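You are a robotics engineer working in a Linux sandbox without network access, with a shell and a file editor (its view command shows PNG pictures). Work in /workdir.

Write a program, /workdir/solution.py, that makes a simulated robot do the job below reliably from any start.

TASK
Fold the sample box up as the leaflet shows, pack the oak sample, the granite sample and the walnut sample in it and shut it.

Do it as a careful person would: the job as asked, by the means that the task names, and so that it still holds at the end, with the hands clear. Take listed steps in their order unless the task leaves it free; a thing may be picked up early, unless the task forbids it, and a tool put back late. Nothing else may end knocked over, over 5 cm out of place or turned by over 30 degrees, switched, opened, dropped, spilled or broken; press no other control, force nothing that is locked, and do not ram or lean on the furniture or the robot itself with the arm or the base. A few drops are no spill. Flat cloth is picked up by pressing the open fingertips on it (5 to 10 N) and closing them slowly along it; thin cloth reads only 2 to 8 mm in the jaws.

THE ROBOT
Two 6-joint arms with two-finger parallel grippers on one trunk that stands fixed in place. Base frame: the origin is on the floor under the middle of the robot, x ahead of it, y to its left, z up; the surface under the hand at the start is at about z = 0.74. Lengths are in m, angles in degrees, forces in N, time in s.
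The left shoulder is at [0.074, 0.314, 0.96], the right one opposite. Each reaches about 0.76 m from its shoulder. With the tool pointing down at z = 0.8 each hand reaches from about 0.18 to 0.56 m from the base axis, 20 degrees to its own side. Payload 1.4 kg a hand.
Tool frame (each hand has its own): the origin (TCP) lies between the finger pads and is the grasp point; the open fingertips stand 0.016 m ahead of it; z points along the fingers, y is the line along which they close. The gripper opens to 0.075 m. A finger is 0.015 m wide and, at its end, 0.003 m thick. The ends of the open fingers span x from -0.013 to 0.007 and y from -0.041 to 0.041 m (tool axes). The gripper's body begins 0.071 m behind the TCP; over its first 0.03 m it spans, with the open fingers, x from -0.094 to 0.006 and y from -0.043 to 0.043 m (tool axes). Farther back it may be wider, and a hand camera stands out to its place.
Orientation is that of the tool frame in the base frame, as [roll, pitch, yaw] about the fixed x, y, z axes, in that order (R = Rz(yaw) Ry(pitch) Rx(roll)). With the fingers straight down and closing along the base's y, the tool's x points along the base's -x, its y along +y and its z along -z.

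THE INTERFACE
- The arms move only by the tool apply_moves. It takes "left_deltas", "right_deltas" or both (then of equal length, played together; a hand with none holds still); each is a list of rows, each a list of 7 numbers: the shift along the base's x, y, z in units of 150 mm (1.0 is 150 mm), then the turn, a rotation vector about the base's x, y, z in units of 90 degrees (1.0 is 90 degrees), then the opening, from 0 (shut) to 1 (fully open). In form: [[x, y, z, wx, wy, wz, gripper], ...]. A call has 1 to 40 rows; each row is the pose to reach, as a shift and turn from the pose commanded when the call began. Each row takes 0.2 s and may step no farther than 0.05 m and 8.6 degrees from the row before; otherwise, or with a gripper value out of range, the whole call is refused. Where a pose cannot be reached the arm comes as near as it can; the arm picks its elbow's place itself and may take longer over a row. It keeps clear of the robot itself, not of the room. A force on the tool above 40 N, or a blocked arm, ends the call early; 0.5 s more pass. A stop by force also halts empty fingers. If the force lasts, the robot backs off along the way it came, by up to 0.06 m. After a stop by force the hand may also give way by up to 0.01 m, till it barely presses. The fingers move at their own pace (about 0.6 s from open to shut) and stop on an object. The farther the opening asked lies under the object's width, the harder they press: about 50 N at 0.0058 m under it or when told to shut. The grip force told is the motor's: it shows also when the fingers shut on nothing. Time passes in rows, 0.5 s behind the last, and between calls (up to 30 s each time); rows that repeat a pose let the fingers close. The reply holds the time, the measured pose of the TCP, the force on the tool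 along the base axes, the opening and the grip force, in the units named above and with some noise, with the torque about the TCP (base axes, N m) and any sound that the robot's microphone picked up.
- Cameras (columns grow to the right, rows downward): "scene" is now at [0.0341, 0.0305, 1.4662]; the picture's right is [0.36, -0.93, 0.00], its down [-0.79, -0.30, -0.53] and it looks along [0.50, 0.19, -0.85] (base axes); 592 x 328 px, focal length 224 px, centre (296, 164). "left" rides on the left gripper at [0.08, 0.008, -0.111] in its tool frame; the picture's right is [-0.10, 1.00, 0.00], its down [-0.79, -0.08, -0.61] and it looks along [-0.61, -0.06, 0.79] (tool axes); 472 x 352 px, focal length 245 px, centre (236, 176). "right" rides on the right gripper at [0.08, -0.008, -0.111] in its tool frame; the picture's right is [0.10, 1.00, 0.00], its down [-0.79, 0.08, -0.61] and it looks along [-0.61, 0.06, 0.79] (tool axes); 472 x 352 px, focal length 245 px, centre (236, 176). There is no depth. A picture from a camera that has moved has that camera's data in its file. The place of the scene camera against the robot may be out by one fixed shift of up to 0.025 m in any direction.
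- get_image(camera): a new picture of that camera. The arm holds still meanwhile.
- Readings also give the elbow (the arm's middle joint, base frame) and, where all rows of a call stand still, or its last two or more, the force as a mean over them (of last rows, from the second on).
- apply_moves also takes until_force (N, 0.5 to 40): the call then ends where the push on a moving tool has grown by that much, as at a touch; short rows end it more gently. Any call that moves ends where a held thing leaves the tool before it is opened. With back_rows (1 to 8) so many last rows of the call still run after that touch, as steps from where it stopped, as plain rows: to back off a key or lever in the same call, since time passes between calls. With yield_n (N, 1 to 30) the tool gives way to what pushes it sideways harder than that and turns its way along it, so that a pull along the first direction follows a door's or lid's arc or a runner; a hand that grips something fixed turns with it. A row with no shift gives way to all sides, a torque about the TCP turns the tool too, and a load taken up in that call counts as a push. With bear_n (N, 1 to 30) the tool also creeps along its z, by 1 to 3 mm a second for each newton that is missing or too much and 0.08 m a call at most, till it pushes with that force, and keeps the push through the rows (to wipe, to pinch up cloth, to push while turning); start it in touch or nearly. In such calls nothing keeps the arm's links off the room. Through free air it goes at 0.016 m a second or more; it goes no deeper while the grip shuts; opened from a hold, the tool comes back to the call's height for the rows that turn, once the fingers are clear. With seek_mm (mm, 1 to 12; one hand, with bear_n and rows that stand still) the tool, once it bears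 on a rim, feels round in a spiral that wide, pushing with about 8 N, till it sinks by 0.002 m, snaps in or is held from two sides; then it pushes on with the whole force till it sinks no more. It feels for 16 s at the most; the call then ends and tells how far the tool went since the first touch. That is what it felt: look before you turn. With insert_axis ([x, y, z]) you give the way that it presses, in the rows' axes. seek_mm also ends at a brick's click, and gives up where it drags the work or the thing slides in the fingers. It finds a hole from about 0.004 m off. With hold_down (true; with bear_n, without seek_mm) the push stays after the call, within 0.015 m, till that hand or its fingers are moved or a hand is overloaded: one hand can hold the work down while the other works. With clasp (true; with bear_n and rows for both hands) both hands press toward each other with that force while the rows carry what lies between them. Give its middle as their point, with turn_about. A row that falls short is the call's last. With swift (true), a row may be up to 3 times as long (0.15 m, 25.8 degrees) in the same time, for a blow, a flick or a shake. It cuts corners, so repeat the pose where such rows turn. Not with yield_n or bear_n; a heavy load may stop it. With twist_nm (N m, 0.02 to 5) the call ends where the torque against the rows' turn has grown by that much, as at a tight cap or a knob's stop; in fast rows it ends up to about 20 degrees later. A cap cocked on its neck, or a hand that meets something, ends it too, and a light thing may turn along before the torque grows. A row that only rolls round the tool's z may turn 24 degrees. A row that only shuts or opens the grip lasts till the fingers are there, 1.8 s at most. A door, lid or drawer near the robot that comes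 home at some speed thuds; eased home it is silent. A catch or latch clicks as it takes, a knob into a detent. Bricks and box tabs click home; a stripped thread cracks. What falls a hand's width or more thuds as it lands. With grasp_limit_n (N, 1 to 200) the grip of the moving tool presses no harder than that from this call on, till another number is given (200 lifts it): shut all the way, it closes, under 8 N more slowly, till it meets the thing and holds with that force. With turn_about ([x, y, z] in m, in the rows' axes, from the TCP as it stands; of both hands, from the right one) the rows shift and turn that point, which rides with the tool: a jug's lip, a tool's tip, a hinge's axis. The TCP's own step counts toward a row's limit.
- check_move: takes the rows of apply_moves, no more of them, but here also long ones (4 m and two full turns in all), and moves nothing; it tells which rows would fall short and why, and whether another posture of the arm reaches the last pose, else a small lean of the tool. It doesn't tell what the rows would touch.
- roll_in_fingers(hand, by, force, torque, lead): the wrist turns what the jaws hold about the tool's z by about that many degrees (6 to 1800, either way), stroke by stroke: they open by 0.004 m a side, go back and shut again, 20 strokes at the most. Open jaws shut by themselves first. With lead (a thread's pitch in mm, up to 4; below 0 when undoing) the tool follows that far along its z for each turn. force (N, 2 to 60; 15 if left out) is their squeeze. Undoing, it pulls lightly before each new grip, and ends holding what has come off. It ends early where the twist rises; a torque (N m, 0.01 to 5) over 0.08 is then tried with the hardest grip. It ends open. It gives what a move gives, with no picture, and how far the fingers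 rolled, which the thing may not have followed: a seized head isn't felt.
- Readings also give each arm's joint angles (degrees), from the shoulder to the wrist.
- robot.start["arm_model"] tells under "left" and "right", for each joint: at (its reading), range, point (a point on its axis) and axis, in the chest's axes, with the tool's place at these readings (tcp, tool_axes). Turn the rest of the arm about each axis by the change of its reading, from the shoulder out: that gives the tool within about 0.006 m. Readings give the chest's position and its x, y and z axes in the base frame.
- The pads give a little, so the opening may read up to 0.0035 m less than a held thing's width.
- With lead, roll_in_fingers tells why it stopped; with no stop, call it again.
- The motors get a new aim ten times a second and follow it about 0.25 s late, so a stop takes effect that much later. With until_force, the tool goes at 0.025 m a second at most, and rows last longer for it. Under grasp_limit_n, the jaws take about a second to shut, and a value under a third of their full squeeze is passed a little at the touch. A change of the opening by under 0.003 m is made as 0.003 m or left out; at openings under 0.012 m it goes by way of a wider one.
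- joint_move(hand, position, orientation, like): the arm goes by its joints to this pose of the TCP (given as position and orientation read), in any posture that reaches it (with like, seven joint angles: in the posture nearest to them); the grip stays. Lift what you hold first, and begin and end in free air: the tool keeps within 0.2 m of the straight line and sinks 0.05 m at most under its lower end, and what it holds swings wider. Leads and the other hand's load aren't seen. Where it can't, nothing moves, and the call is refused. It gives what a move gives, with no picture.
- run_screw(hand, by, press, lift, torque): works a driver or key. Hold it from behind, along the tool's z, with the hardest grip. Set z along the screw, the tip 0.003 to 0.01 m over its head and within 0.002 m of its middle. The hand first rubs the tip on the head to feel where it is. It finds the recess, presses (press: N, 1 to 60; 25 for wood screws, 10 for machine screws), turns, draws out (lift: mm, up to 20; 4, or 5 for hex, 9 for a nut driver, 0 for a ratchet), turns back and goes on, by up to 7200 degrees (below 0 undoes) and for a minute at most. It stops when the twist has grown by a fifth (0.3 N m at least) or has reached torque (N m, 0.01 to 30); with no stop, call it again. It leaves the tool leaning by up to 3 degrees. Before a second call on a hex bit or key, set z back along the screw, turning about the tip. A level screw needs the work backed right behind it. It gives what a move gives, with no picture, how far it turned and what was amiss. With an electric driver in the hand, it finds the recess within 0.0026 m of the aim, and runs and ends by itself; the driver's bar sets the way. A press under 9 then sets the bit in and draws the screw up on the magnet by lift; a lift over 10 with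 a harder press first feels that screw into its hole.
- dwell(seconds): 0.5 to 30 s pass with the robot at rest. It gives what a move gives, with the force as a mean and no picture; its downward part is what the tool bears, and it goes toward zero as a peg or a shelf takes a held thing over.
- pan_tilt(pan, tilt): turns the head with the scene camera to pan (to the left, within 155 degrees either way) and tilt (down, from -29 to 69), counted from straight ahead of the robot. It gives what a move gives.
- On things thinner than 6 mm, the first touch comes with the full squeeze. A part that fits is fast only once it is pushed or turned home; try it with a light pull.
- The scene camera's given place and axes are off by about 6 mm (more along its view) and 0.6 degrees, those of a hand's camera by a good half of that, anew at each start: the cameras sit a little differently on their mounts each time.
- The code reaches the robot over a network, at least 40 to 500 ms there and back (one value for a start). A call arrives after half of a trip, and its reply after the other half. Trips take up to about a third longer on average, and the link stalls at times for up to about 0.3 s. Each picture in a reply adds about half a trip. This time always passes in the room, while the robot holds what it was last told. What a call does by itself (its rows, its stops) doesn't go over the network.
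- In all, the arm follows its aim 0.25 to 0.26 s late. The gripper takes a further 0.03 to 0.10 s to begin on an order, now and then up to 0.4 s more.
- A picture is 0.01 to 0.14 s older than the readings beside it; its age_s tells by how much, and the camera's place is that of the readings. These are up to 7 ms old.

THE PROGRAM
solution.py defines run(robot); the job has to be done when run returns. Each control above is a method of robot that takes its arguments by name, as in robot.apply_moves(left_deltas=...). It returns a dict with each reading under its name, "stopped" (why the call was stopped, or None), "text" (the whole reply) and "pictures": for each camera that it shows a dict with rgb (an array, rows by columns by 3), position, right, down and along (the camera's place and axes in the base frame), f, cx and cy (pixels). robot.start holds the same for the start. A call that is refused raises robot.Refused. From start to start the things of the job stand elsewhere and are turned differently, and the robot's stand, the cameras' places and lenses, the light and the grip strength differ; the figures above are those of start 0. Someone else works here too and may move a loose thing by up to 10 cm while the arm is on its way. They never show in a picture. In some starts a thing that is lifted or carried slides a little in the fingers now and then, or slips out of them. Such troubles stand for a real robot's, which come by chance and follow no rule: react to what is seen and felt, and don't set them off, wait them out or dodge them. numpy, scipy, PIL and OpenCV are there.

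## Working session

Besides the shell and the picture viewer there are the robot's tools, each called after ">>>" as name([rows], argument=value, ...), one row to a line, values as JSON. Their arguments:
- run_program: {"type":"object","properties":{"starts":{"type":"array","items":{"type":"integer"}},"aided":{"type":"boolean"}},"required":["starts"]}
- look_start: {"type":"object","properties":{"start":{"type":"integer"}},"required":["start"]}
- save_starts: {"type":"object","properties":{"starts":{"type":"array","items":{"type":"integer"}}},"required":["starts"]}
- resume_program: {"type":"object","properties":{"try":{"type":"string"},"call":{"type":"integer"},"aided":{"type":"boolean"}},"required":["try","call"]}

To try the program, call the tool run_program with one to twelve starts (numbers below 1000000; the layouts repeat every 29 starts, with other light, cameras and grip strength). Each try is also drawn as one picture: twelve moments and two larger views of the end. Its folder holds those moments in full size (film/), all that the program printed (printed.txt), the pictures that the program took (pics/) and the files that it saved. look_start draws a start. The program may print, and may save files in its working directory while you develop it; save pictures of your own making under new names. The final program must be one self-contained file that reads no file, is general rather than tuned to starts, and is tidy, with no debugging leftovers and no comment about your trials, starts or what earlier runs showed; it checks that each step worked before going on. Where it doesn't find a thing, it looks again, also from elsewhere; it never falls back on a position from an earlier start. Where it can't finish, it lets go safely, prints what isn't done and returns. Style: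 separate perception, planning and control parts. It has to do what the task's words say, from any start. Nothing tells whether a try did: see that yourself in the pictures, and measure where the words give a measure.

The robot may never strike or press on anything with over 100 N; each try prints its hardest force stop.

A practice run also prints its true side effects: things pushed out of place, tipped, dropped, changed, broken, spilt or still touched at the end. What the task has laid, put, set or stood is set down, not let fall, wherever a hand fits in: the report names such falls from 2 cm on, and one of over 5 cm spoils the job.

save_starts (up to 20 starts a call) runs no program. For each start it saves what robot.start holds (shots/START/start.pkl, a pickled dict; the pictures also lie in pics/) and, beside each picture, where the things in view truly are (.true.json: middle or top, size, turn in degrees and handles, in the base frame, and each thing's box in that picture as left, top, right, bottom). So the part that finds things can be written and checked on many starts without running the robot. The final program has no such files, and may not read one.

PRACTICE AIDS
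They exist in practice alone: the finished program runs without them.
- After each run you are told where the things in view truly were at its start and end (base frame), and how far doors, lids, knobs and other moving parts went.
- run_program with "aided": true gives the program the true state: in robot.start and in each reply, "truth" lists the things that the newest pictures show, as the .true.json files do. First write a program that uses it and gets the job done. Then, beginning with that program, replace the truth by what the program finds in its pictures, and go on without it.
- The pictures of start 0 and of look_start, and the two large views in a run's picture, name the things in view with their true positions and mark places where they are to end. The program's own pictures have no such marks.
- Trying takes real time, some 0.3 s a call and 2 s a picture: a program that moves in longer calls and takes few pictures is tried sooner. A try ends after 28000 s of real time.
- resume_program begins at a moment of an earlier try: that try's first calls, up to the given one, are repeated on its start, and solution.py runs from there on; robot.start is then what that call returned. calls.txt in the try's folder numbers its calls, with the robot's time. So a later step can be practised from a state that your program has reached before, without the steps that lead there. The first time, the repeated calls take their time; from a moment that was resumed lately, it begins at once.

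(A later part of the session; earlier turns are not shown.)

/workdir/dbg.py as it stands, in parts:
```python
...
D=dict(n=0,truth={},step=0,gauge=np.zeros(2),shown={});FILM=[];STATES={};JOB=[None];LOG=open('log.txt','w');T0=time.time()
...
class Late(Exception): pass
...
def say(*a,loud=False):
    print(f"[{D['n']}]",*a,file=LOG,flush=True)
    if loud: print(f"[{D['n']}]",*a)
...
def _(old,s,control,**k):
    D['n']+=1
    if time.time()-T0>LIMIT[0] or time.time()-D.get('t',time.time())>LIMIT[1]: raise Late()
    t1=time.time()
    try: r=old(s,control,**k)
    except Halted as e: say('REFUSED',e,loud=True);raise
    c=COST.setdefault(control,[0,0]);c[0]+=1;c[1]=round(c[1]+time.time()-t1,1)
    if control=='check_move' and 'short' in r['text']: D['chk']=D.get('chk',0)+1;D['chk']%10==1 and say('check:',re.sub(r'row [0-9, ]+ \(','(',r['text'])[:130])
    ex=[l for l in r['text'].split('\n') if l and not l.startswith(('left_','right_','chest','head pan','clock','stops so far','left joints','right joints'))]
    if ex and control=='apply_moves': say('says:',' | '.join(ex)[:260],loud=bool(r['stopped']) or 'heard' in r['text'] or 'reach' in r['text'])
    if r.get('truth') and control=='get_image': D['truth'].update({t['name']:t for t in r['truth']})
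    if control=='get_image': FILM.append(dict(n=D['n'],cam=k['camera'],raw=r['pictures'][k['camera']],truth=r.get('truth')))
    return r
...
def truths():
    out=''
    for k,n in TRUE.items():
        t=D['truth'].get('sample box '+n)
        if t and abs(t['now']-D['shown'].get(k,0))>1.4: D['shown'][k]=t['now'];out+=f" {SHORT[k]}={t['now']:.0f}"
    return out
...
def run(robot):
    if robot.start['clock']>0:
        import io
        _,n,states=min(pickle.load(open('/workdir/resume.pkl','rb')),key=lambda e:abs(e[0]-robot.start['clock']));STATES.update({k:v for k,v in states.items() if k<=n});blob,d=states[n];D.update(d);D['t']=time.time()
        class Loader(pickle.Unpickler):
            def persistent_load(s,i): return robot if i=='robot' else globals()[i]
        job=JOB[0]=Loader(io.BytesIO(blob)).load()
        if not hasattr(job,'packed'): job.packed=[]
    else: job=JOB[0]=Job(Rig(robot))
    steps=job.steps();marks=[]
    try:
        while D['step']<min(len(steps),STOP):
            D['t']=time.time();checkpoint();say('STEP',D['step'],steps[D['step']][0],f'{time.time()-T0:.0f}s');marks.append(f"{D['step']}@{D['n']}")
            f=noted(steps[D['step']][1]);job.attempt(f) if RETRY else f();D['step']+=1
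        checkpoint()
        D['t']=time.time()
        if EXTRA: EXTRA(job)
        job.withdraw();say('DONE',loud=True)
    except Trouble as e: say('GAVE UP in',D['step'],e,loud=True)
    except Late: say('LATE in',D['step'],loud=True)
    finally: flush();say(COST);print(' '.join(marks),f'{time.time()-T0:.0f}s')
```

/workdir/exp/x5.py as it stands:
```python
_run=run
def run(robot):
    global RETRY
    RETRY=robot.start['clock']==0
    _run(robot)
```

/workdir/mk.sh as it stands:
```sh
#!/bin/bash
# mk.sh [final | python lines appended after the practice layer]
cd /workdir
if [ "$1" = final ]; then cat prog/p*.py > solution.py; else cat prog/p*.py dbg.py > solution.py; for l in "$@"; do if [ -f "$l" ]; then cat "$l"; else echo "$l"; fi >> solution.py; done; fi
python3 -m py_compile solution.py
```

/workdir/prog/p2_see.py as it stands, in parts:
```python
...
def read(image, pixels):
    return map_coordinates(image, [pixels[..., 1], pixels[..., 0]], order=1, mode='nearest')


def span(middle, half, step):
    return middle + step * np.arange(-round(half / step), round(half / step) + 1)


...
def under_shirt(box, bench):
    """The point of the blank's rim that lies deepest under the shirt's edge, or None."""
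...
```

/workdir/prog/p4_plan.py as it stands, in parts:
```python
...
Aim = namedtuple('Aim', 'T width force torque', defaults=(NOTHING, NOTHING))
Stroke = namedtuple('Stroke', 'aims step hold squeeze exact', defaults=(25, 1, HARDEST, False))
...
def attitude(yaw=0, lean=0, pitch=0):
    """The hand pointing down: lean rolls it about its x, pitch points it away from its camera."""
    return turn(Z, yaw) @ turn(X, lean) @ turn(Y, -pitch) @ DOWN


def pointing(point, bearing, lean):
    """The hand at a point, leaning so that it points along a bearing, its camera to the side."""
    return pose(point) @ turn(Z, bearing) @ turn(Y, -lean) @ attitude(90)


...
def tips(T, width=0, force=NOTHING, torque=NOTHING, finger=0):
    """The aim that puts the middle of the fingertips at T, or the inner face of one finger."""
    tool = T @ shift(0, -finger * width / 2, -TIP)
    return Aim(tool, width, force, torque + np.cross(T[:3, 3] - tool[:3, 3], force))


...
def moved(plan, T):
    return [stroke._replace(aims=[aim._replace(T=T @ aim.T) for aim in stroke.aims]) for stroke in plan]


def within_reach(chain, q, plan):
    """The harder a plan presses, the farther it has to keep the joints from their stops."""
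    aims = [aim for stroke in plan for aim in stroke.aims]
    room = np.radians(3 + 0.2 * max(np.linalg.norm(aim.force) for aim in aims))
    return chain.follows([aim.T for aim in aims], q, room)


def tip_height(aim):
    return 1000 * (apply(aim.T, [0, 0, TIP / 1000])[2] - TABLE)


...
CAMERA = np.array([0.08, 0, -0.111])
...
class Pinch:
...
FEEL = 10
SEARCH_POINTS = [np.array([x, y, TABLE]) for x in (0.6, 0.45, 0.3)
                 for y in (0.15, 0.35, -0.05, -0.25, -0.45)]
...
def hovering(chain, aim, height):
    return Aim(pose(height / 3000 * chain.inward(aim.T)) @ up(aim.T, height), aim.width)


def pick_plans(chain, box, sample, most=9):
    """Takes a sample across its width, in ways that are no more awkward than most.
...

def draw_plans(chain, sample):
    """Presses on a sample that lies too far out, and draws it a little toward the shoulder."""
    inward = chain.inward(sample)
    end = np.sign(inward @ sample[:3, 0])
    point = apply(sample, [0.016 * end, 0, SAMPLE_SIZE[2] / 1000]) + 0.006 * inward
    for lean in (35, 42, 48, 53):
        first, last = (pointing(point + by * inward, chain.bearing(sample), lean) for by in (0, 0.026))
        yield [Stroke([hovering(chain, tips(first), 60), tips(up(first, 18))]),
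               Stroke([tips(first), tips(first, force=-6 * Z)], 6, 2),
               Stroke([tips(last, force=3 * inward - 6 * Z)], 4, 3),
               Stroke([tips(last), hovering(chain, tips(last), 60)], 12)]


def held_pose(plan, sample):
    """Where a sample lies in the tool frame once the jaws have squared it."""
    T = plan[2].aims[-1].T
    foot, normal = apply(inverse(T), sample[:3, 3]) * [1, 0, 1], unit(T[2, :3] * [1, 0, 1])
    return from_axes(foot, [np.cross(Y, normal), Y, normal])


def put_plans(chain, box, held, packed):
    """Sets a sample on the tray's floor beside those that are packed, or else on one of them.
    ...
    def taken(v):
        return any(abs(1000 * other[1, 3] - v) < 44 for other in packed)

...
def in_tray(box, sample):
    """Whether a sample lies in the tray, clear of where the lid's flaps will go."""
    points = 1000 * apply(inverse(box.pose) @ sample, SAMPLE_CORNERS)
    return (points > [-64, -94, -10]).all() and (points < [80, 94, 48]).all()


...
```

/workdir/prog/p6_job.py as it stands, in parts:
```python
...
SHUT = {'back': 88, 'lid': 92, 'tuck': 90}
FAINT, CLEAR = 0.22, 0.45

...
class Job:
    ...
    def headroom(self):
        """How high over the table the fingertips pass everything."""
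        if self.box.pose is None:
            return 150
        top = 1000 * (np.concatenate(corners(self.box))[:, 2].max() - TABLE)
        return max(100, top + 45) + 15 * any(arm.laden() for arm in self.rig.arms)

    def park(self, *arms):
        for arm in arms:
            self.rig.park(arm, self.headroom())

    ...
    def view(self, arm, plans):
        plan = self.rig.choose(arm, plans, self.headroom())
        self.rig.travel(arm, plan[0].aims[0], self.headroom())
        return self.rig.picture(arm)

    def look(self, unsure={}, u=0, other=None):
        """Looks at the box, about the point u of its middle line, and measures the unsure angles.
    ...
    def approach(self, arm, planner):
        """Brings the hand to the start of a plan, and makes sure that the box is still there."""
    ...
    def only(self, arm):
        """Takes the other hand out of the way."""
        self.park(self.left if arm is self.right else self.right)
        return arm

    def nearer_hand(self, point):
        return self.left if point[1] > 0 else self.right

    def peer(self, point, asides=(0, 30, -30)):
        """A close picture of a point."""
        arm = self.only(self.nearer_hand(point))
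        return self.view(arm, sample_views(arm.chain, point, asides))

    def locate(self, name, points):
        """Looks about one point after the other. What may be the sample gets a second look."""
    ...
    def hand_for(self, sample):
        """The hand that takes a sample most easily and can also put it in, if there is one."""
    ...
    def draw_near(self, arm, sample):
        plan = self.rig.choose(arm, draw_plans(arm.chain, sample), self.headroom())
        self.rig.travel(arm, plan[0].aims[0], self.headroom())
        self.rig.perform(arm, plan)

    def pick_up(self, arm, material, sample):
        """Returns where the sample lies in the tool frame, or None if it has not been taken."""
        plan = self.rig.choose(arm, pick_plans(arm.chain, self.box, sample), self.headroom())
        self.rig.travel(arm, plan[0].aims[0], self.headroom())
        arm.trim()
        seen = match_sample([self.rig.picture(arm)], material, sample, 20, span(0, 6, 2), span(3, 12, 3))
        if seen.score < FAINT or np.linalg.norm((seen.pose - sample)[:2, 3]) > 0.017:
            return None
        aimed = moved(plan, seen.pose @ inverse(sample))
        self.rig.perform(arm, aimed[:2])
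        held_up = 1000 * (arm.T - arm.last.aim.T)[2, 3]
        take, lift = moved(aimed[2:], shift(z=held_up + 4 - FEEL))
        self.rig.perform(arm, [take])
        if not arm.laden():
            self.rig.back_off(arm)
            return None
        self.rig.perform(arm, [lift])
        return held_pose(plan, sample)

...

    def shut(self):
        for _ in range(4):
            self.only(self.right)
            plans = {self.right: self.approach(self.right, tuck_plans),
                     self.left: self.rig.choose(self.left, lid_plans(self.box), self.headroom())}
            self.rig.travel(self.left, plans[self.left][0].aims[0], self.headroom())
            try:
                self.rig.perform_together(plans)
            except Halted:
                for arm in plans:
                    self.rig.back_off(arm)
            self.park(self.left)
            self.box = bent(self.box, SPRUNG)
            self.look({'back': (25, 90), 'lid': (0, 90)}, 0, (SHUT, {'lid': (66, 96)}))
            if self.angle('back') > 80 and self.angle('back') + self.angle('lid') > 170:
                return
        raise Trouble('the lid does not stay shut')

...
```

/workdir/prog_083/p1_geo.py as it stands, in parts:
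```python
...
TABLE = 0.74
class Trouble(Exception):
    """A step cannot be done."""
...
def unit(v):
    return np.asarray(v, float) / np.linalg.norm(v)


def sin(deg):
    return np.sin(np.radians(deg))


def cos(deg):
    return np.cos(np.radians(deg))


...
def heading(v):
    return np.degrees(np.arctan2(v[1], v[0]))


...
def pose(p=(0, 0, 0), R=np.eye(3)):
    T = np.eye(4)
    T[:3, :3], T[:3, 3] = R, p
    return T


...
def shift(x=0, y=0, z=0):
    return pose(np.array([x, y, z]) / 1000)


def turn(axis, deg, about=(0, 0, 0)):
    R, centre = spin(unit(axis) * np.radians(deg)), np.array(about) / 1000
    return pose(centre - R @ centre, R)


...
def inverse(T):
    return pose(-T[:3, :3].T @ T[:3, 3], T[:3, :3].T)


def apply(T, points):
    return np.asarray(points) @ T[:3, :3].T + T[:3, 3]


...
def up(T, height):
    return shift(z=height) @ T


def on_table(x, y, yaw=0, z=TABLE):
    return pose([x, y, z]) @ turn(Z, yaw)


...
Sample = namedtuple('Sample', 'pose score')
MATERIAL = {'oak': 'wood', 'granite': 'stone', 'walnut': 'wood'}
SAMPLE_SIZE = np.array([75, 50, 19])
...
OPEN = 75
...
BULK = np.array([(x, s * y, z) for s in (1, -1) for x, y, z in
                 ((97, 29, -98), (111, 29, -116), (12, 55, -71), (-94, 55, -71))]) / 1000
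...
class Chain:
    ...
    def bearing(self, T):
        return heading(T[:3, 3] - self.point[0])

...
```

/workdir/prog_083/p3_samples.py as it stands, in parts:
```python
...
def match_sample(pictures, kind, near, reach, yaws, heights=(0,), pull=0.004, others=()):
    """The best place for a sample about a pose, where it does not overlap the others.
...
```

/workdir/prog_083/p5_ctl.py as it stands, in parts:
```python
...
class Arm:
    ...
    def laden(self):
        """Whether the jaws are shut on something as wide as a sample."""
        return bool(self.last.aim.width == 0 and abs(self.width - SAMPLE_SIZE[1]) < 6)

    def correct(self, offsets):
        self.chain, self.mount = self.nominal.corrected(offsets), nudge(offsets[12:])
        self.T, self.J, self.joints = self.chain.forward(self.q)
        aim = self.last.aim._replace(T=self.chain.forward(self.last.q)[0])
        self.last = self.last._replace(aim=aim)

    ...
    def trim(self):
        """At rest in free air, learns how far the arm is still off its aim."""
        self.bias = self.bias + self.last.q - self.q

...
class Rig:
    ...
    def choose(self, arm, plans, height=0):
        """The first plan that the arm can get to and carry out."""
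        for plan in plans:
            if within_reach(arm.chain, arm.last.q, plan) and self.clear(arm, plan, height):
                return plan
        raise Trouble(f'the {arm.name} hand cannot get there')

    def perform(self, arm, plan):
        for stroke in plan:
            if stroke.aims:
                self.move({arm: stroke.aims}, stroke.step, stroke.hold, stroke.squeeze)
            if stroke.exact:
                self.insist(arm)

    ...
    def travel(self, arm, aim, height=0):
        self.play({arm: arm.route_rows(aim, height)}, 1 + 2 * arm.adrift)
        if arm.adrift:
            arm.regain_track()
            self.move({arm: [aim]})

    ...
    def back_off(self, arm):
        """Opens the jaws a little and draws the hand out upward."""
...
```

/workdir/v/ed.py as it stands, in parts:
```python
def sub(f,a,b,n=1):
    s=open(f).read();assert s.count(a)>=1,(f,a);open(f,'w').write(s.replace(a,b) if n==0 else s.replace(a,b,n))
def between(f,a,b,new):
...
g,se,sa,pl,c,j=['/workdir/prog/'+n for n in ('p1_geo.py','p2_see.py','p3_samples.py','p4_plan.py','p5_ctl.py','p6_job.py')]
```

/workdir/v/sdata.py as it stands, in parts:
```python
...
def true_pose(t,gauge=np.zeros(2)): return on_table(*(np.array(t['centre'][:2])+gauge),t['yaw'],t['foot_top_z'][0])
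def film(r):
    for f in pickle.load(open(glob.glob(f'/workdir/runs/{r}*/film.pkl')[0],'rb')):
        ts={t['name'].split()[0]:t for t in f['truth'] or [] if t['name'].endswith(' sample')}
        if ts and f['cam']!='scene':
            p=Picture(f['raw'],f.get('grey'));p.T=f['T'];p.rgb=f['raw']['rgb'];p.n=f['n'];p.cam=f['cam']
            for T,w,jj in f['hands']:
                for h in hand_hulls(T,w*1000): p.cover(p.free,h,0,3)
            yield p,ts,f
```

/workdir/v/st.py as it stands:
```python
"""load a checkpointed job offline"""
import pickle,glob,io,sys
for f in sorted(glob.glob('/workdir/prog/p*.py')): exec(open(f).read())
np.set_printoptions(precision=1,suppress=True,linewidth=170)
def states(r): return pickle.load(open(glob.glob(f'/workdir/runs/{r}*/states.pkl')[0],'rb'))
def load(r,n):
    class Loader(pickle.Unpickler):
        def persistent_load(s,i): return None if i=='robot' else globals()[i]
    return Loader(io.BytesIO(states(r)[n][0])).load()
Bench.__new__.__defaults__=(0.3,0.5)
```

```bash
cd /workdir; cat v/ed.py; cat > v/t20.py <<'E'
exec(open('/workdir/v/st.py').read())
S=states('084_start117');n=max(S);j=load('084_start117',n);print(n)
arm=j.left;chain=arm.chain
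for x,y in((0.704,0.0175),(0.715,0.0175),(0.668,0.035)):
  sample=up(on_table(x,y,90),9)
  inward=chain.inward(sample);end=np.sign(inward@sample[:3,0])
  for al in (0.016,0.024):
    top=apply(sample,[al*end,0,0.019])
    for beyond in (40,34,28,18,8):
        ok=[]
        for lean in (35,42,48,53,57,61):
            first=pointing(top-beyond/1000*inward,chain.bearing(sample),lean)
            aims=[hovering(chain,tips(first),60),tips(up(first,18)),tips(first,force=-6*Z)]
            if within_reach(chain,arm.last.q,[Stroke(aims)]): ok.append((lean,round(1000*(apply(tips(first).T,BULK)[:,2].min()-TABLE))))
        print(x,al,beyond,ok)
E
python3 v/t20.py
```

```text
def sub(f,a,b,n=1):
    s=open(f).read();assert s.count(a)>=1,(f,a);open(f,'w').write(s.replace(a,b) if n==0 else s.replace(a,b,n))
def between(f,a,b,new):
    s=open(f).read();i=s.index(a);k=s.index(b,i);open(f,'w').write(s[:i]+new+s[k:])
g,se,sa,pl,c,j=['/workdir/prog/'+n for n in ('p1_geo.py','p2_see.py','p3_samples.py','p4_plan.py','p5_ctl.py','p6_job.py')]
680
0.704 0.016 40 [(53, 36), (57, 29), (61, 22)]
0.704 0.016 34 [(53, 36), (57, 29), (61, 22)]
0.704 0.016 28 [(48, 45), (53, 36), (57, 29), (61, 22)]
0.704 0.016 18 [(48, 45), (53, 36), (57, 29), (61, 22)]
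0.704 0.016 8 [(42, 56), (48, 45), (53, 36), (57, 29), (61, 22)]
0.704 0.024 40 [(53, 36), (57, 29), (61, 22)]
0.704 0.024 34 [(53, 36), (57, 29), (61, 22)]
0.704 0.024 28 [(48, 45), (53, 36), (57, 29), (61, 22)]
0.704 0.024 18 [(48, 45), (53, 36), (57, 29), (61, 22)]
0.704 0.024 8 [(42, 56), (48, 45), (53, 36), (57, 29), (61, 22)]
0.715 0.016 40 [(57, 29), (61, 22)]
0.715 0.016 34 [(57, 29), (61, 22)]
0.715 0.016 28 [(53, 36), (57, 29), (61, 22)]
0.715 0.016 18 [(48, 45), (53, 36), (57, 29), (61, 22)]
0.715 0.016 8 [(48, 45), (53, 36), (57, 29), (61, 22)]
0.715 0.024 40 [(57, 29), (61, 22)]
0.715 0.024 34 [(53, 36), (57, 29), (61, 22)]
0.715 0.024 28 [(53, 36), (57, 29), (61, 22)]
0.715 0.024 18 [(48, 45), (53, 36), (57, 29), (61, 22)]
0.715 0.024 8 [(48, 45), (53, 36), (57, 29), (61, 22)]
0.668 0.016 40 [(42, 56), (48, 45), (53, 36), (57, 29), (61, 22)]
0.668 0.016 34 [(42, 56), (48, 45), (53, 36), (57, 29), (61, 22)]
0.668 0.016 28 [(42, 56), (48, 45), (53, 36), (57, 29), (61, 22)]
0.668 0.016 18 [(35, 68), (42, 56), (48, 45), (53, 36), (57, 29), (61, 22)]
0.668 0.016 8 [(35, 68), (42, 56), (48, 45), (53, 36), (57, 29), (61, 22)]
0.668 0.024 40 [(42, 56), (48, 45), (53, 36), (57, 29), (61, 22)]
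0.668 0.024 34 [(42, 56), (48, 45), (53, 36), (57, 29), (61, 22)]
0.668 0.024 28 [(35, 68), (42, 56), (48, 45), (53, 36), (57, 29), (61, 22)]
0.668 0.024 18 [(35, 68), (42, 56), (48, 45), (53, 36), (57, 29), (61, 22)]
0.668 0.024 8 [(35, 68), (42, 56), (48, 45), (53, 36), (57, 29), (61, 22)]
```

```bash
cd /workdir; cp -r prog prog_085; python3 - <<'E'
exec(open('/workdir/v/ed.py').read())
between(pl,'def draw_plans(','def held_pose(','''def draw_plans(chain, sample):
    """Draws a sample that lies too far out a little toward the shoulder.

    The fingertips hook over its far edge, or else press on it as far out as they can.
    """
    inward = chain.inward(sample) / 1000
    top = apply(sample, np.array([16 * np.sign(inward @ sample[:3, 0]), 0, SAMPLE_SIZE[2]]) / 1000)
    for beyond, lean in itertools.product((36, 28, 18, 8), (42, 48, 53, 57)):
        first, last = (pointing(top + (by - beyond) * inward, chain.bearing(sample), lean)
                       for by in (0, 24))
        yield [Stroke([hovering(chain, tips(first), 60), tips(up(first, 18))]),
               Stroke([tips(first), tips(first, force=-4 * Z)], 6, 2),
               Stroke([tips(last, force=3 * unit(inward) - 4 * Z)], 4, 3),
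               Stroke([tips(last), hovering(chain, tips(last), 60)], 12)]


''')
sub(j,"FAINT, CLEAR = 0.22, 0.45","FAINT, CLEAR = 0.22, 0.38")
between(j,'    def pick_up(','    def shut(','''    def pick_up(self, arm, material, sample, sure):
        """Returns where the sample lies in the tool frame, or None if it has not been taken."""
        plan = self.rig.choose(arm, pick_plans(arm.chain, self.box, sample), self.headroom())
        self.rig.travel(arm, plan[0].aims[0], self.headroom())
        arm.trim()
        seen = match_sample([self.rig.picture(arm)], material, sample, 20, span(0, 6, 2), span(3, 12, 3))
        there = seen.score > FAINT and np.linalg.norm((seen.pose - sample)[:2, 3]) < 0.017
        if not (there or sure):
            return None
        aimed = moved(plan, seen.pose @ inverse(sample)) if there else plan
        self.rig.perform(arm, aimed[:2])
        take, lift = moved(aimed[2:], shift(z=arm.held_up() + 4 - FEEL))
        self.rig.perform(arm, [take])
        if not arm.laden():
            self.rig.back_off(arm)
            return None
        self.rig.perform(arm, [lift])
        return held_pose(plan, sample)

    def put_in(self, arm, material, held):
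        """Sets the sample down in the tray, and returns where it is seen or else was felt to be."""
        plan = self.approach(arm, lambda box: put_plans(arm.chain, box, held, self.packed))
        self.rig.perform(arm, plan[:2])
        felt = arm.laden() and abs(arm.held_up()) < 8
        self.rig.perform(arm, plan[2:])
        place = plan[1].aims[0].T @ held
        place = on_table(*place[:2, 3], heading(place[:, 0]), place[2, 3])
        picture = self.peer((place + self.box.pose)[:3, 3] / 2)
        seen = match_sample([picture], material, place, 24, span(0, 15, 3), pull=0.002)
        return seen if seen.score > FAINT else Sample(place, CLEAR * felt)

    def fetch(self, material, sample, sure):
        """Takes a sample to the tray, or at least nearer. Returns what is then known of it."""
        able = self.hand_for(sample)
        arm = self.only(able or self.nearer_hand(sample[:3, 3]))
        try:
            if not able:
                self.draw_near(arm, sample)
            elif (held := self.pick_up(arm, material, sample, sure)) is not None:
                return self.put_in(arm, material, held)
        except Halted:
            sample = arm.T
            self.rig.back_off(arm)
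            self.park(self.left)
            self.look({'back': (0, 60)}, 40)
        return Sample(sample, 0)

    def pack(self, name):
        """A sample that has been moved or has slipped is first sought where it was last."""
        last = []
        for _ in range(7):
            sample = self.locate(name, last + SEARCH_POINTS)
            sure = sample.score > CLEAR and any(
                np.linalg.norm(point[:2] - sample.pose[:2, 3]) < 0.008 for point in last)
            if not in_tray(self.box, sample.pose):
                sample = self.fetch(MATERIAL[name], sample.pose, sure)
            if sample.score > FAINT and in_tray(self.box, sample.pose):
                self.packed.append(inverse(self.box.pose) @ sample.pose)
                return
            last = [np.r_[sample.pose[:2, 3], TABLE]]
        raise Trouble(f'the {name} sample does not get into the tray')

''')
sub(c,"    def correct(self, offsets):",'''    def held_up(self):
        """How far the tool has stayed above its aim."""
        return 1000 * (self.T - self.last.aim.T)[2, 3]

    def correct(self, offsets):''')
E
sed -n 105,120p prog/p2_see.py; cat v/s7.py | head -30; ls shots | head -40 | tr '\n' ' '; nproc; free -g | head -2
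```

```text
def under_shirt(box, bench):
    """The point of the blank's rim that lies deepest under the shirt's edge, or None."""
    placed = frames(box)[RIM_PANEL]
    points = np.einsum('nij,nj->ni', placed[:, :3, :3], RIM_POINT) + placed[:, :3, 3]
    x, y, z = points.T
    under = (x > bench.shirt_front) & (x < bench.shirt_back) & (y > bench.shirt) & (z < TABLE + 0.01)
    return points[under][y[under].argmax()] if under.any() else None


# --- the box ---

def make_rim():
    """Points along the panels' edges: place, direction, panel and whether on its own crease."""
    def on_crease(ends, panel):
        return np.abs(np.cross(ends - panel.about, panel.axis)).max() < 0.2

exec(open('/workdir/v/st.py').read())
def pic(f):
    p=Picture(f['raw'],f['grey']);p.T=f['T']
    for (T,w,joints),name in zip(f['hands'],('left','right')):
        for hull in hand_hulls(T,w*1000): p.cover(p.free,hull,0,3)
    return p
if __name__=='__main__':
  for r in sys.argv[1:]:
    F=pickle.load(open(glob.glob(f'/workdir/runs/{r}*/film.pkl')[0],'rb'))
    for f in F:
        for n,kind,near,reach,S in f.get('samples',[]):
            if reach==24 and near[2,3]>.745:
                S=match_sample([pic(f)],kind,near,20,span(0,6,2),span(3,12,3))
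                print(r,f['n'],f['cam'],kind,round(S.score,2),(S.pose-near)[:3,3]*1000,round(offset(inverse(near)@S.pose)[5]),'z',round(S.pose[2,3]*1000-740))
0 1 10 11 12 13 14 15 16 17 18 19 2 20 21 22 23 24 25 26 27 28 3 4 5 6 7 8 9 2
               total        used        free      shared  buff/cache   available
Mem:               3           0           3           0           0           3
```

```bash
cd /workdir; ls runs/085_start116/pics | head -12; ls runs/085_start116/pics | wc -l; df -h /workdir | tail -1; du -sh runs; python3 - <<'E'
import pickle,cv2,glob,numpy as np
F=pickle.load(open('/workdir/runs/085_start116/film.pkl','rb'));print(len(F))
fs=sorted(glob.glob('/workdir/runs/085_start116/pics/*.png'));print(len(fs),fs[3],fs[-1])
print(np.abs(cv2.imread(fs[-1])[...,::-1].astype(int)-F[-1]['raw']['rgb']).max())
F=pickle.load(open('/workdir/runs/084_start121/film.pkl','rb'));print(len(F),len(glob.glob('/workdir/runs/084_start121/pics/*.png')))
E
```

```text
000_left.json
000_left.png
000_right.json
000_right.png
000_scene.json
000_scene.png
005_scene.json
005_scene.png
007_right.json
007_right.png
010_right.json
010_right.png
66
/dev/vda        252G  4.3G   77G   6% /
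2.8G	runs
30
33 /workdir/runs/085_start116/pics/005_scene.png /workdir/runs/085_start116/pics/140_right.png
0
219 222
```

```bash
cd /workdir; python3 - <<'E'
exec(open('/workdir/v/ed.py').read())
sub('/workdir/dbg.py',"raw=r['pictures'][k['camera']],","raw={a:b for a,b in r['pictures'][k['camera']].items() if a!='rgb'},")
open('/workdir/v/st.py','a').write('''
def film(r):
    d=glob.glob(f'/workdir/runs/{r}*/film.pkl')[0][:-8];F=pickle.load(open(d+'film.pkl','rb'))
    fs=sorted(glob.glob(d+'pics/*.png'),key=lambda f:int(f.split('/')[-1].split('_')[0]))
    class Lazy(dict):
        def __missing__(s,k): return cv2.imread(s['file'])[...,::-1].copy()
    for f,name in zip(F,fs[-len(F):]): f['raw']=Lazy(f['raw'],file=name)
    return F
''')
for f in ('show','zoom','s9'):
    sub(f'/workdir/v/{f}.py',"pickle.load(open(glob.glob(f'/workdir/runs/{r}*/film.pkl')[0],'rb'))","film(r)")
E
cat > exp/x7.py <<'E'
import os
def ticket(name):
    for i in range(99):
        try: os.close(os.open(f'/workdir/v/tick_{name}_{i}',os.O_CREAT|os.O_EXCL));return i
        except FileExistsError: pass
def report(job,what):
    job.rig.picture();t=D['truth'];n=[k for k in t if 'shirt' in k]
    say(what,'shirt',[(np.round(np.array(t[k]['centre'])*1000),t[k].get('yaw')) for k in n],'box',np.round(np.array(t['sample box']['centre'])*1000),t['sample box']['yaw'],f'{time.time()-T0:.0f}s',loud=True)
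def closeup(job,point):
    for bearing in (75,30):
        def plans():
            for slant,d in itertools.product((66,58,50,40),(170,210)):
                cam=pose(point)@turn(Z,bearing)@shift(-d*sin(slant),0,d*cos(slant))@attitude(pitch=min(slant-22,40))
                T=cam@pose(-CAMERA)
                if tip_height(Aim(T,0))>40: yield [Stroke([Aim(T,OPEN)])]
                else: yield [Stroke([Aim(up(T,40-tip_height(Aim(T,0))),OPEN)])]
        try: job.view(job.right,plans())
        except Trouble as e: say('no view',e)
def go(job,arm,plans):
    plan=job.rig.choose(arm,plans,100);job.rig.travel(arm,plan[0].aims[0],100);arm.trim();job.rig.perform(arm,plan)
def shirt_test(job,v):
    point=under_shirt(job.box,job.bench);report(job,f'variant {v} {point}');closeup(job,point)
    def edge_push(by):
        a=job.box.pose@shift(-150,104,0)@attitude(0);b=shift(y=-by-6)@a
        go(job,job.right,[[Stroke([tips(up(a,50)),tips(up(a,8))]),Stroke([tips(a,0,-3*Z)],5,2),Stroke([tips(b,0,-3*Z-1*Y)],5,2),Stroke([tips(b),tips(up(b,50))])]])
        job.look();report(job,'edge pushed');closeup(job,point)
    if v==0:
        a=job.box.pose@shift(-30,0,3)@attitude(90);b=shift(y=-35)@a
        go(job,job.right,[[Stroke([tips(up(a,50),50),tips(up(a,8),50)]),Stroke([tips(a,50,-12*Z)],5,2),Stroke([tips(b,50,-12*Z-6*Y)],5,2),Stroke([tips(b,50),tips(up(b,50),50)])]])
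        job.look();report(job,'pressed and drawn');closeup(job,point)
        edge_push(35)
    else:
        job.park(job.right)
        def plans():
            for pitch in (10,20,0,30):
                T=on_table(point[0]+0.02,point[1]+0.035)@shift(z=4)@attitude(-90,0,pitch)
                yield [Stroke([tips(up(T,70),60),tips(up(T,30),60)]),Stroke([tips(T,60,-7*Z)],8,2),Stroke([tips(T,w,-7*Z) for w in np.linspace(60,0,10)],8,4),Stroke([tips(up(T,45),0)],8,2)]
        go(job,job.left,plans());report(job,'shirt lifted');closeup(job,point);job.park(job.right)
        T=shift(y=30,z=-30)@job.left.last.aim.T
        job.rig.perform(job.left,[Stroke([Aim(T,0)],8,2),Stroke([Aim(T,50)],8,3),Stroke([Aim(up(T,60),50)])]);job.park(job.left)
        job.look();report(job,'shirt set aside');closeup(job,point)
        edge_push(35)
    raise Late()
_far=Job.fold_far_side
def fold_far_side(job):
    if under_shirt(job.box,job.bench) is not None and job.bench.shirt>0.04: shirt_test(job,ticket('a'))
    _far(job)
Job.fold_far_side=fold_far_side
Job.pin_shirt=lambda job:say('under',under_shirt(job.box,job.bench),loud=under_shirt(job.box,job.bench) is not None)
E
rm -f v/tick_*; ./mk.sh "LIMIT=[4000,1300];HALTS=5" exp/x5.py exp/x7.py; python3 v/mock.py 2>&1 | tail -8
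```

```text
packing the oak sample 42.300000000000004 [0. 0. 3.]
Traceback (most recent call last):
  File "/workdir/v/mock.py", line 32, in <module>
    QUIET[0]=name[0]=='s';step();print(name,N[1]*.2,job.packed[-1][:3,3]*1000)
                          ~~~~^^
  File "<string>", line 34, in <lambda>
  File "<string>", line 423, in pack
Trouble: the granite sample does not get into the tray
```

>>> run_program(starts=[145,174,175,147,152,130,132,126,119,120,122,124], aided=true)

```text
start 145: the program ran to its end; ended at 122 s after 76 calls; force stops 0; side effects: none; picture: runs/086_start145/film.png
truly, at the start (base frame, m): sample box middle [0.408, -0.082, 0.742], turned -97.0 degrees; oak sample middle [0.595, 0.387, 0.76], turned 175.0 degrees; sample box inside top [0.409, -0.083, 0.744], turned -97.0 degrees; granite sample middle [0.586, 0.281, 0.76], turned 175.0 degrees; walnut sample middle [0.577, 0.175, 0.759], turned 175.0 degrees; sample box front wall middle [0.307, -0.069, 0.742], turned to -0.0 degrees (shut 90.0, open 0.0); sample box wall top middle [0.28, -0.066, 0.742], turned to -0.0 degrees (shut 90.0, open 0.0); orange work t-shirt middle [0.387, 0.223, 0.751], its own corners (two of the hem, then the upper outer ends) [[0.342, 0.38, 0.749], [0.434, 0.38, 0.75], [0.487, 0.278, 0.75], [0.286, 0.278, 0.75]], the middle of its top edge [0.387, 0.406, 0.742], 28% lying open; sample box inner wall middle [0.252, -0.062, 0.743], turned to -0.0 degrees (shut 90.0, open 0.0); sample box right front ear middle [0.29, -0.194, 0.742], turned to -0.0 degrees (shut 90.0, open 0.0); sample box left front ear middle [0.322, 0.056, 0.744], turned to 1.6 degrees (shut 90.0, open 0.0); sample box right side middle [0.391, -0.207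, 0.742], turned to 0.0 degrees (shut 90.0, open 0.0); sample box left side middle [0.424, 0.043, 0.743], turned to 0.1 degrees (shut 90.0, open 0.0); sample box back wall middle [0.508, -0.095, 0.742], turned to 0.0 degrees (shut 90.0, open 0.0); sample box right back ear middle [0.491, -0.22, 0.742], turned to 0.0 degrees (shut 90.0, open 0.0); sample box left back ear middle [0.524, 0.03, 0.743], turned to -0.0 degrees (shut 90.0, open 0.0)
truly, at the end (base frame, m): sample box middle [0.428, -0.107, 0.742], turned -88.0 degrees; oak sample middle [0.595, 0.387, 0.76], turned 175.0 degrees; granite sample middle [0.586, 0.281, 0.76], turned 175.0 degrees; walnut sample middle [0.577, 0.175, 0.759], turned 175.0 degrees; sample box left front ear middle [0.322, 0.016, 0.744], turned to 1.4 degrees (shut 90.0, open 0.0); sample box left side middle [0.424, 0.019, 0.743], turned to 1.3 degrees (shut 90.0, open 0.0); orange work t-shirt middle [0.382, 0.196, 0.751], its own corners (two of the hem, then the upper outer ends) [[0.336, 0.353, 0.749], [0.427, 0.354, 0.75], [0.482, 0.252, 0.75], [0.281, 0.25, 0.75]], the middle of its top edge [0.38, 0.379, 0.742], 29% lying open; sample box wall top middle [0.299, -0.111, 0.743], turned to -0.0 degrees (shut 90.0, open 0.0); sample box front wall middle [0.327, -0.11, 0.743], turned to -0.2 degrees (shut 90.0, open 0.0); sample box inner wall middle [0.272, -0.112, 0.743], turned to 0.0 degrees (shut 90.0, open 0.0); sample box left back ear middle [0.525, 0.021, 0.742], turned to 0.3 degrees (shut 90.0, open 0.0); sample box back wall middle [0.529, -0.104, 0.742], turned to 0.4 degrees (shut 90.0, open 0.0); sample box left lid wing middle [0.625, 0.014, 0.742], turned to 0.0 degrees (shut 90.0, open 0.0); sample board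 middle [0.586, 0.281, 0.746], turned 175.0 degrees; sample box lid middle [0.625, -0.102, 0.742], turned to 0.0 degrees (shut 90.0, open 0.0); sample box right lid wing middle [0.632, -0.217, 0.742], turned to 0.1 degrees (shut 90.0, open 0.0)
truly, parts that move: sample box front wall turns from 90 (shut) to 0 (open) degrees: -0 at the start, -0.2 to -0 on the way, -0.2 at the end; sample box wall top turns from 90 (shut) to 0 (open) degrees: -0 at the start, -0 to -0 on the way, -0 at the end; sample box inner wall turns from 90 (shut) to 0 (open) degrees: -0 at the start, -0 to -0 on the way, 0 at the end; sample box right front ear turns from 90 (shut) to 0 (open) degrees: -0 at the start, -0 to -0 on the way, 0 at the end; sample box left front ear turns from 90 (shut) to 0 (open) degrees: 1.6 at the start, 1.2 to 2.1 on the way, 1.4 at the end; sample box right side turns from 90 (shut) to 0 (open) degrees: 0 at the start, 0 to 0.2 on the way, 0.2 at the end; sample box left side turns from 90 (shut) to 0 (open) degrees: 0.1 at the start, 0.1 to 1.9 on the way, 1.3 at the end; sample box back wall turns from 90 (shut) to 0 (open) degrees: 0 at the start, 0 to 0.4 on the way, 0.4 at the end
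[26] variant 0 [0.3 0.1 0.7] shirt [(array([387., 223., 751.]), None)] box [408. -82. 742.] -97.0 49s
[33] says: right hand out of reach, approached as far as the arm can: row 13 (row 13: the arm would meet the robot's body; short by 0.012 m and 0.0 degrees)
[47] pressed and drawn shirt [(array([386., 208., 751.]), None)] box [ 408. -103.  742.] -97.0 222s
[68] edge pushed shirt [(array([382., 196., 751.]), None)] box [ 428. -107.  742.] -88.0 400s
[76] LATE in 1
0@0 1@25 428s

start 174: the program ran to its end; ended at 108 s after 59 calls; force stops 0; side effects: work tee was pushed out of place; work tee is still touched; picture: runs/086_start174/film.png
truly, at the start (base frame, m): sample box middle [0.408, -0.082, 0.742], turned -97.0 degrees; oak sample middle [0.595, 0.387, 0.76], turned 175.0 degrees; sample box inside top [0.409, -0.082, 0.744], turned -97.0 degrees; granite sample middle [0.586, 0.281, 0.76], turned 175.0 degrees; walnut sample middle [0.577, 0.176, 0.759], turned 175.0 degrees; sample box front wall middle [0.307, -0.069, 0.742], turned to -0.0 degrees (shut 90.0, open 0.0); sample box wall top middle [0.28, -0.066, 0.742], turned to -0.0 degrees (shut 90.0, open 0.0); sample box inner wall middle [0.252, -0.062, 0.743], turned to -0.0 degrees (shut 90.0, open 0.0); sample box right front ear middle [0.29, -0.194, 0.742], turned to -0.0 degrees (shut 90.0, open 0.0); sample box left front ear middle [0.322, 0.056, 0.744], turned to 1.6 degrees (shut 90.0, open 0.0); sample box right side middle [0.392, -0.207, 0.742], turned to 0.0 degrees (shut 90.0, open 0.0); sample box left side middle [0.424, 0.043, 0.743], turned to 0.1 degrees (shut 90.0, open 0.0); sample box back wall middle [0.508, -0.095, 0.742], turned to 0.0 degrees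 (shut 90.0, open 0.0); sample box right back ear middle [0.491, -0.22, 0.742], turned to 0.0 degrees (shut 90.0, open 0.0); sample box left back ear middle [0.524, 0.03, 0.743], turned to -0.0 degrees (shut 90.0, open 0.0); sample box lid middle [0.603, -0.107, 0.742], turned to 0.0 degrees (shut 90.0, open 0.0)
truly, at the end (base frame, m): sample box middle [0.369, 0.079, 0.756], turned -106.0 degrees; oak sample middle [0.595, 0.387, 0.76], turned 175.0 degrees; sample box inside top [0.37, 0.078, 0.757], turned -106.0 degrees; granite sample middle [0.586, 0.281, 0.76], turned 175.0 degrees; walnut sample middle [0.577, 0.176, 0.759], turned 175.0 degrees; orange work t-shirt middle [0.297, 0.307, 0.83], its own corners (two of the hem, then the upper outer ends) [[0.271, 0.378, 0.761], [0.388, 0.386, 0.748], [0.41, 0.284, 0.749], [0.237, 0.282, 0.797]], the middle of its top edge [0.299, 0.394, 0.749], 14% lying open; sample box left front ear middle [0.304, 0.228, 0.764], turned to 1.0 degrees (shut 90.0, open 0.0); sample box left side middle [0.403, 0.2, 0.767], turned to 0.4 degrees (shut 90.0, open 0.0); sample box inner wall middle [0.218, 0.122, 0.752], turned to 0.1 degrees (shut 90.0, open 0.0); sample box wall top middle [0.244, 0.115, 0.752], turned to 0.1 degrees (shut 90.0, open 0.0); sample box front wall middle [0.271, 0.107, 0.753], turned to 0.5 degrees (shut 90.0, open 0.0); sample box left back ear middle [0.5, 0.172, 0.769], turned to -0.2 degrees (shut 90.0, open 0.0); sample box back wall middle [0.466, 0.051, 0.758], turned to 0.3 degrees (shut 90.0, open 0.0); sample box right front ear middle [0.236, -0.014, 0.743], turned to 1.4 degrees (shut 90.0, open 0.0); sample board middle [0.586, 0.281, 0.746], turned 175.0 degrees; sample box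 right side middle [0.334, -0.042, 0.745], turned to 1.3 degrees (shut 90.0, open 0.0)
truly, parts that move: sample box front wall turns from 90 (shut) to 0 (open) degrees: -0 at the start, -0 to 0.5 on the way, 0.5 at the end; sample box wall top turns from 90 (shut) to 0 (open) degrees: -0 at the start, -0 to 0.1 on the way, 0.1 at the end; sample box inner wall turns from 90 (shut) to 0 (open) degrees: -0 at the start, -0 to 0.1 on the way, 0.1 at the end; sample box right front ear turns from 90 (shut) to 0 (open) degrees: -0 at the start, -0 to 1.4 on the way, 1.4 at the end; sample box left front ear turns from 90 (shut) to 0 (open) degrees: 1.6 at the start, 1 to 4.5 on the way, 1 at the end; sample box right side turns from 90 (shut) to 0 (open) degrees: 0 at the start, 0 to 1.3 on the way, 1.3 at the end; sample box left side turns from 90 (shut) to 0 (open) degrees: 0.1 at the start, 0.1 to 0.4 on the way, 0.4 at the end; sample box back wall turns from 90 (shut) to 0 (open) degrees: 0 at the start, 0 to 0.5 on the way, 0.3 at the end
[26] variant 1 [0.3 0.1 0.7] shirt [(array([387., 223., 751.]), None)] box [408. -82. 742.] -97.0 52s
[33] says: right hand out of reach, approached as far as the arm can: row 12 (row 12: the arm would meet the robot's body; short by 0.004 m and 0.0 degrees)
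[40] says: stopped in row 6 (left hand): the held thing left the tool; the commanded pose is now the measured one
[41] says: stopped in row 3 (left hand): the held thing left the tool; the commanded pose is now the measured one
[44] shirt lifted shirt [(array([384., 220., 756.]), None)] box [412. -82. 755.] -98.0 855s
[57] says: right hand out of reach, approached as far as the arm can: row 2 (row 2: the arm would meet the other arm; short by 0.01 m and 0.0 degrees)
[57] TROUBLE a hand has fallen short ['fold_far_side:2348', 'shirt_test:2340', 'park:1720', 'park:1659', 'travel:1652', 'play:1589']
[60] LATE in 1
0@0 1@25 1439s

start 175: the program ran to its end; ended at 799 s after 438 calls; force stops 0; side effects: sample box roll is still touched; sample box lid is still touched; picture: runs/086_start175/film.png
truly, at the start (base frame, m): sample box middle [0.466, -0.3, 0.741], turned -102.0 degrees; oak sample middle [0.679, 0.131, 0.758], turned -180.0 degrees; sample box inside top [0.468, -0.301, 0.743], turned -102.0 degrees; granite sample middle [0.68, 0.025, 0.758], turned -180.0 degrees; walnut sample middle [0.68, -0.081, 0.758], turned -180.0 degrees; sample box front wall middle [0.367, -0.279, 0.741], turned to -0.0 degrees (shut 90.0, open 0.0); sample box wall top middle [0.34, -0.273, 0.741], turned to -0.0 degrees (shut 90.0, open 0.0); sample box inner wall middle [0.313, -0.267, 0.741], turned to -0.0 degrees (shut 90.0, open 0.0); sample box left front ear middle [0.392, -0.155, 0.741], turned to -0.0 degrees (shut 90.0, open 0.0); sample box left side middle [0.493, -0.177, 0.741], turned to 0.0 degrees (shut 90.0, open 0.0); sample box right front ear middle [0.339, -0.402, 0.741], turned to -0.0 degrees (shut 90.0, open 0.0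); sample box right side middle [0.44, -0.424, 0.741], turned to 0.0 degrees (shut 90.0, open 0.0); sample box back wall middle [0.565, -0.321, 0.741], turned to -0.0 degrees (shut 90.0, open 0.0); sample box left back ear middle [0.591, -0.198, 0.741], turned to 0.0 degrees (shut 90.0, open 0.0); sample box right back ear middle [0.538, -0.444, 0.741], turned to 0.0 degrees (shut 90.0, open 0.0); sample box lid middle [0.659, -0.342, 0.741], turned to 0.0 degrees (shut 90.0, open 0.0)
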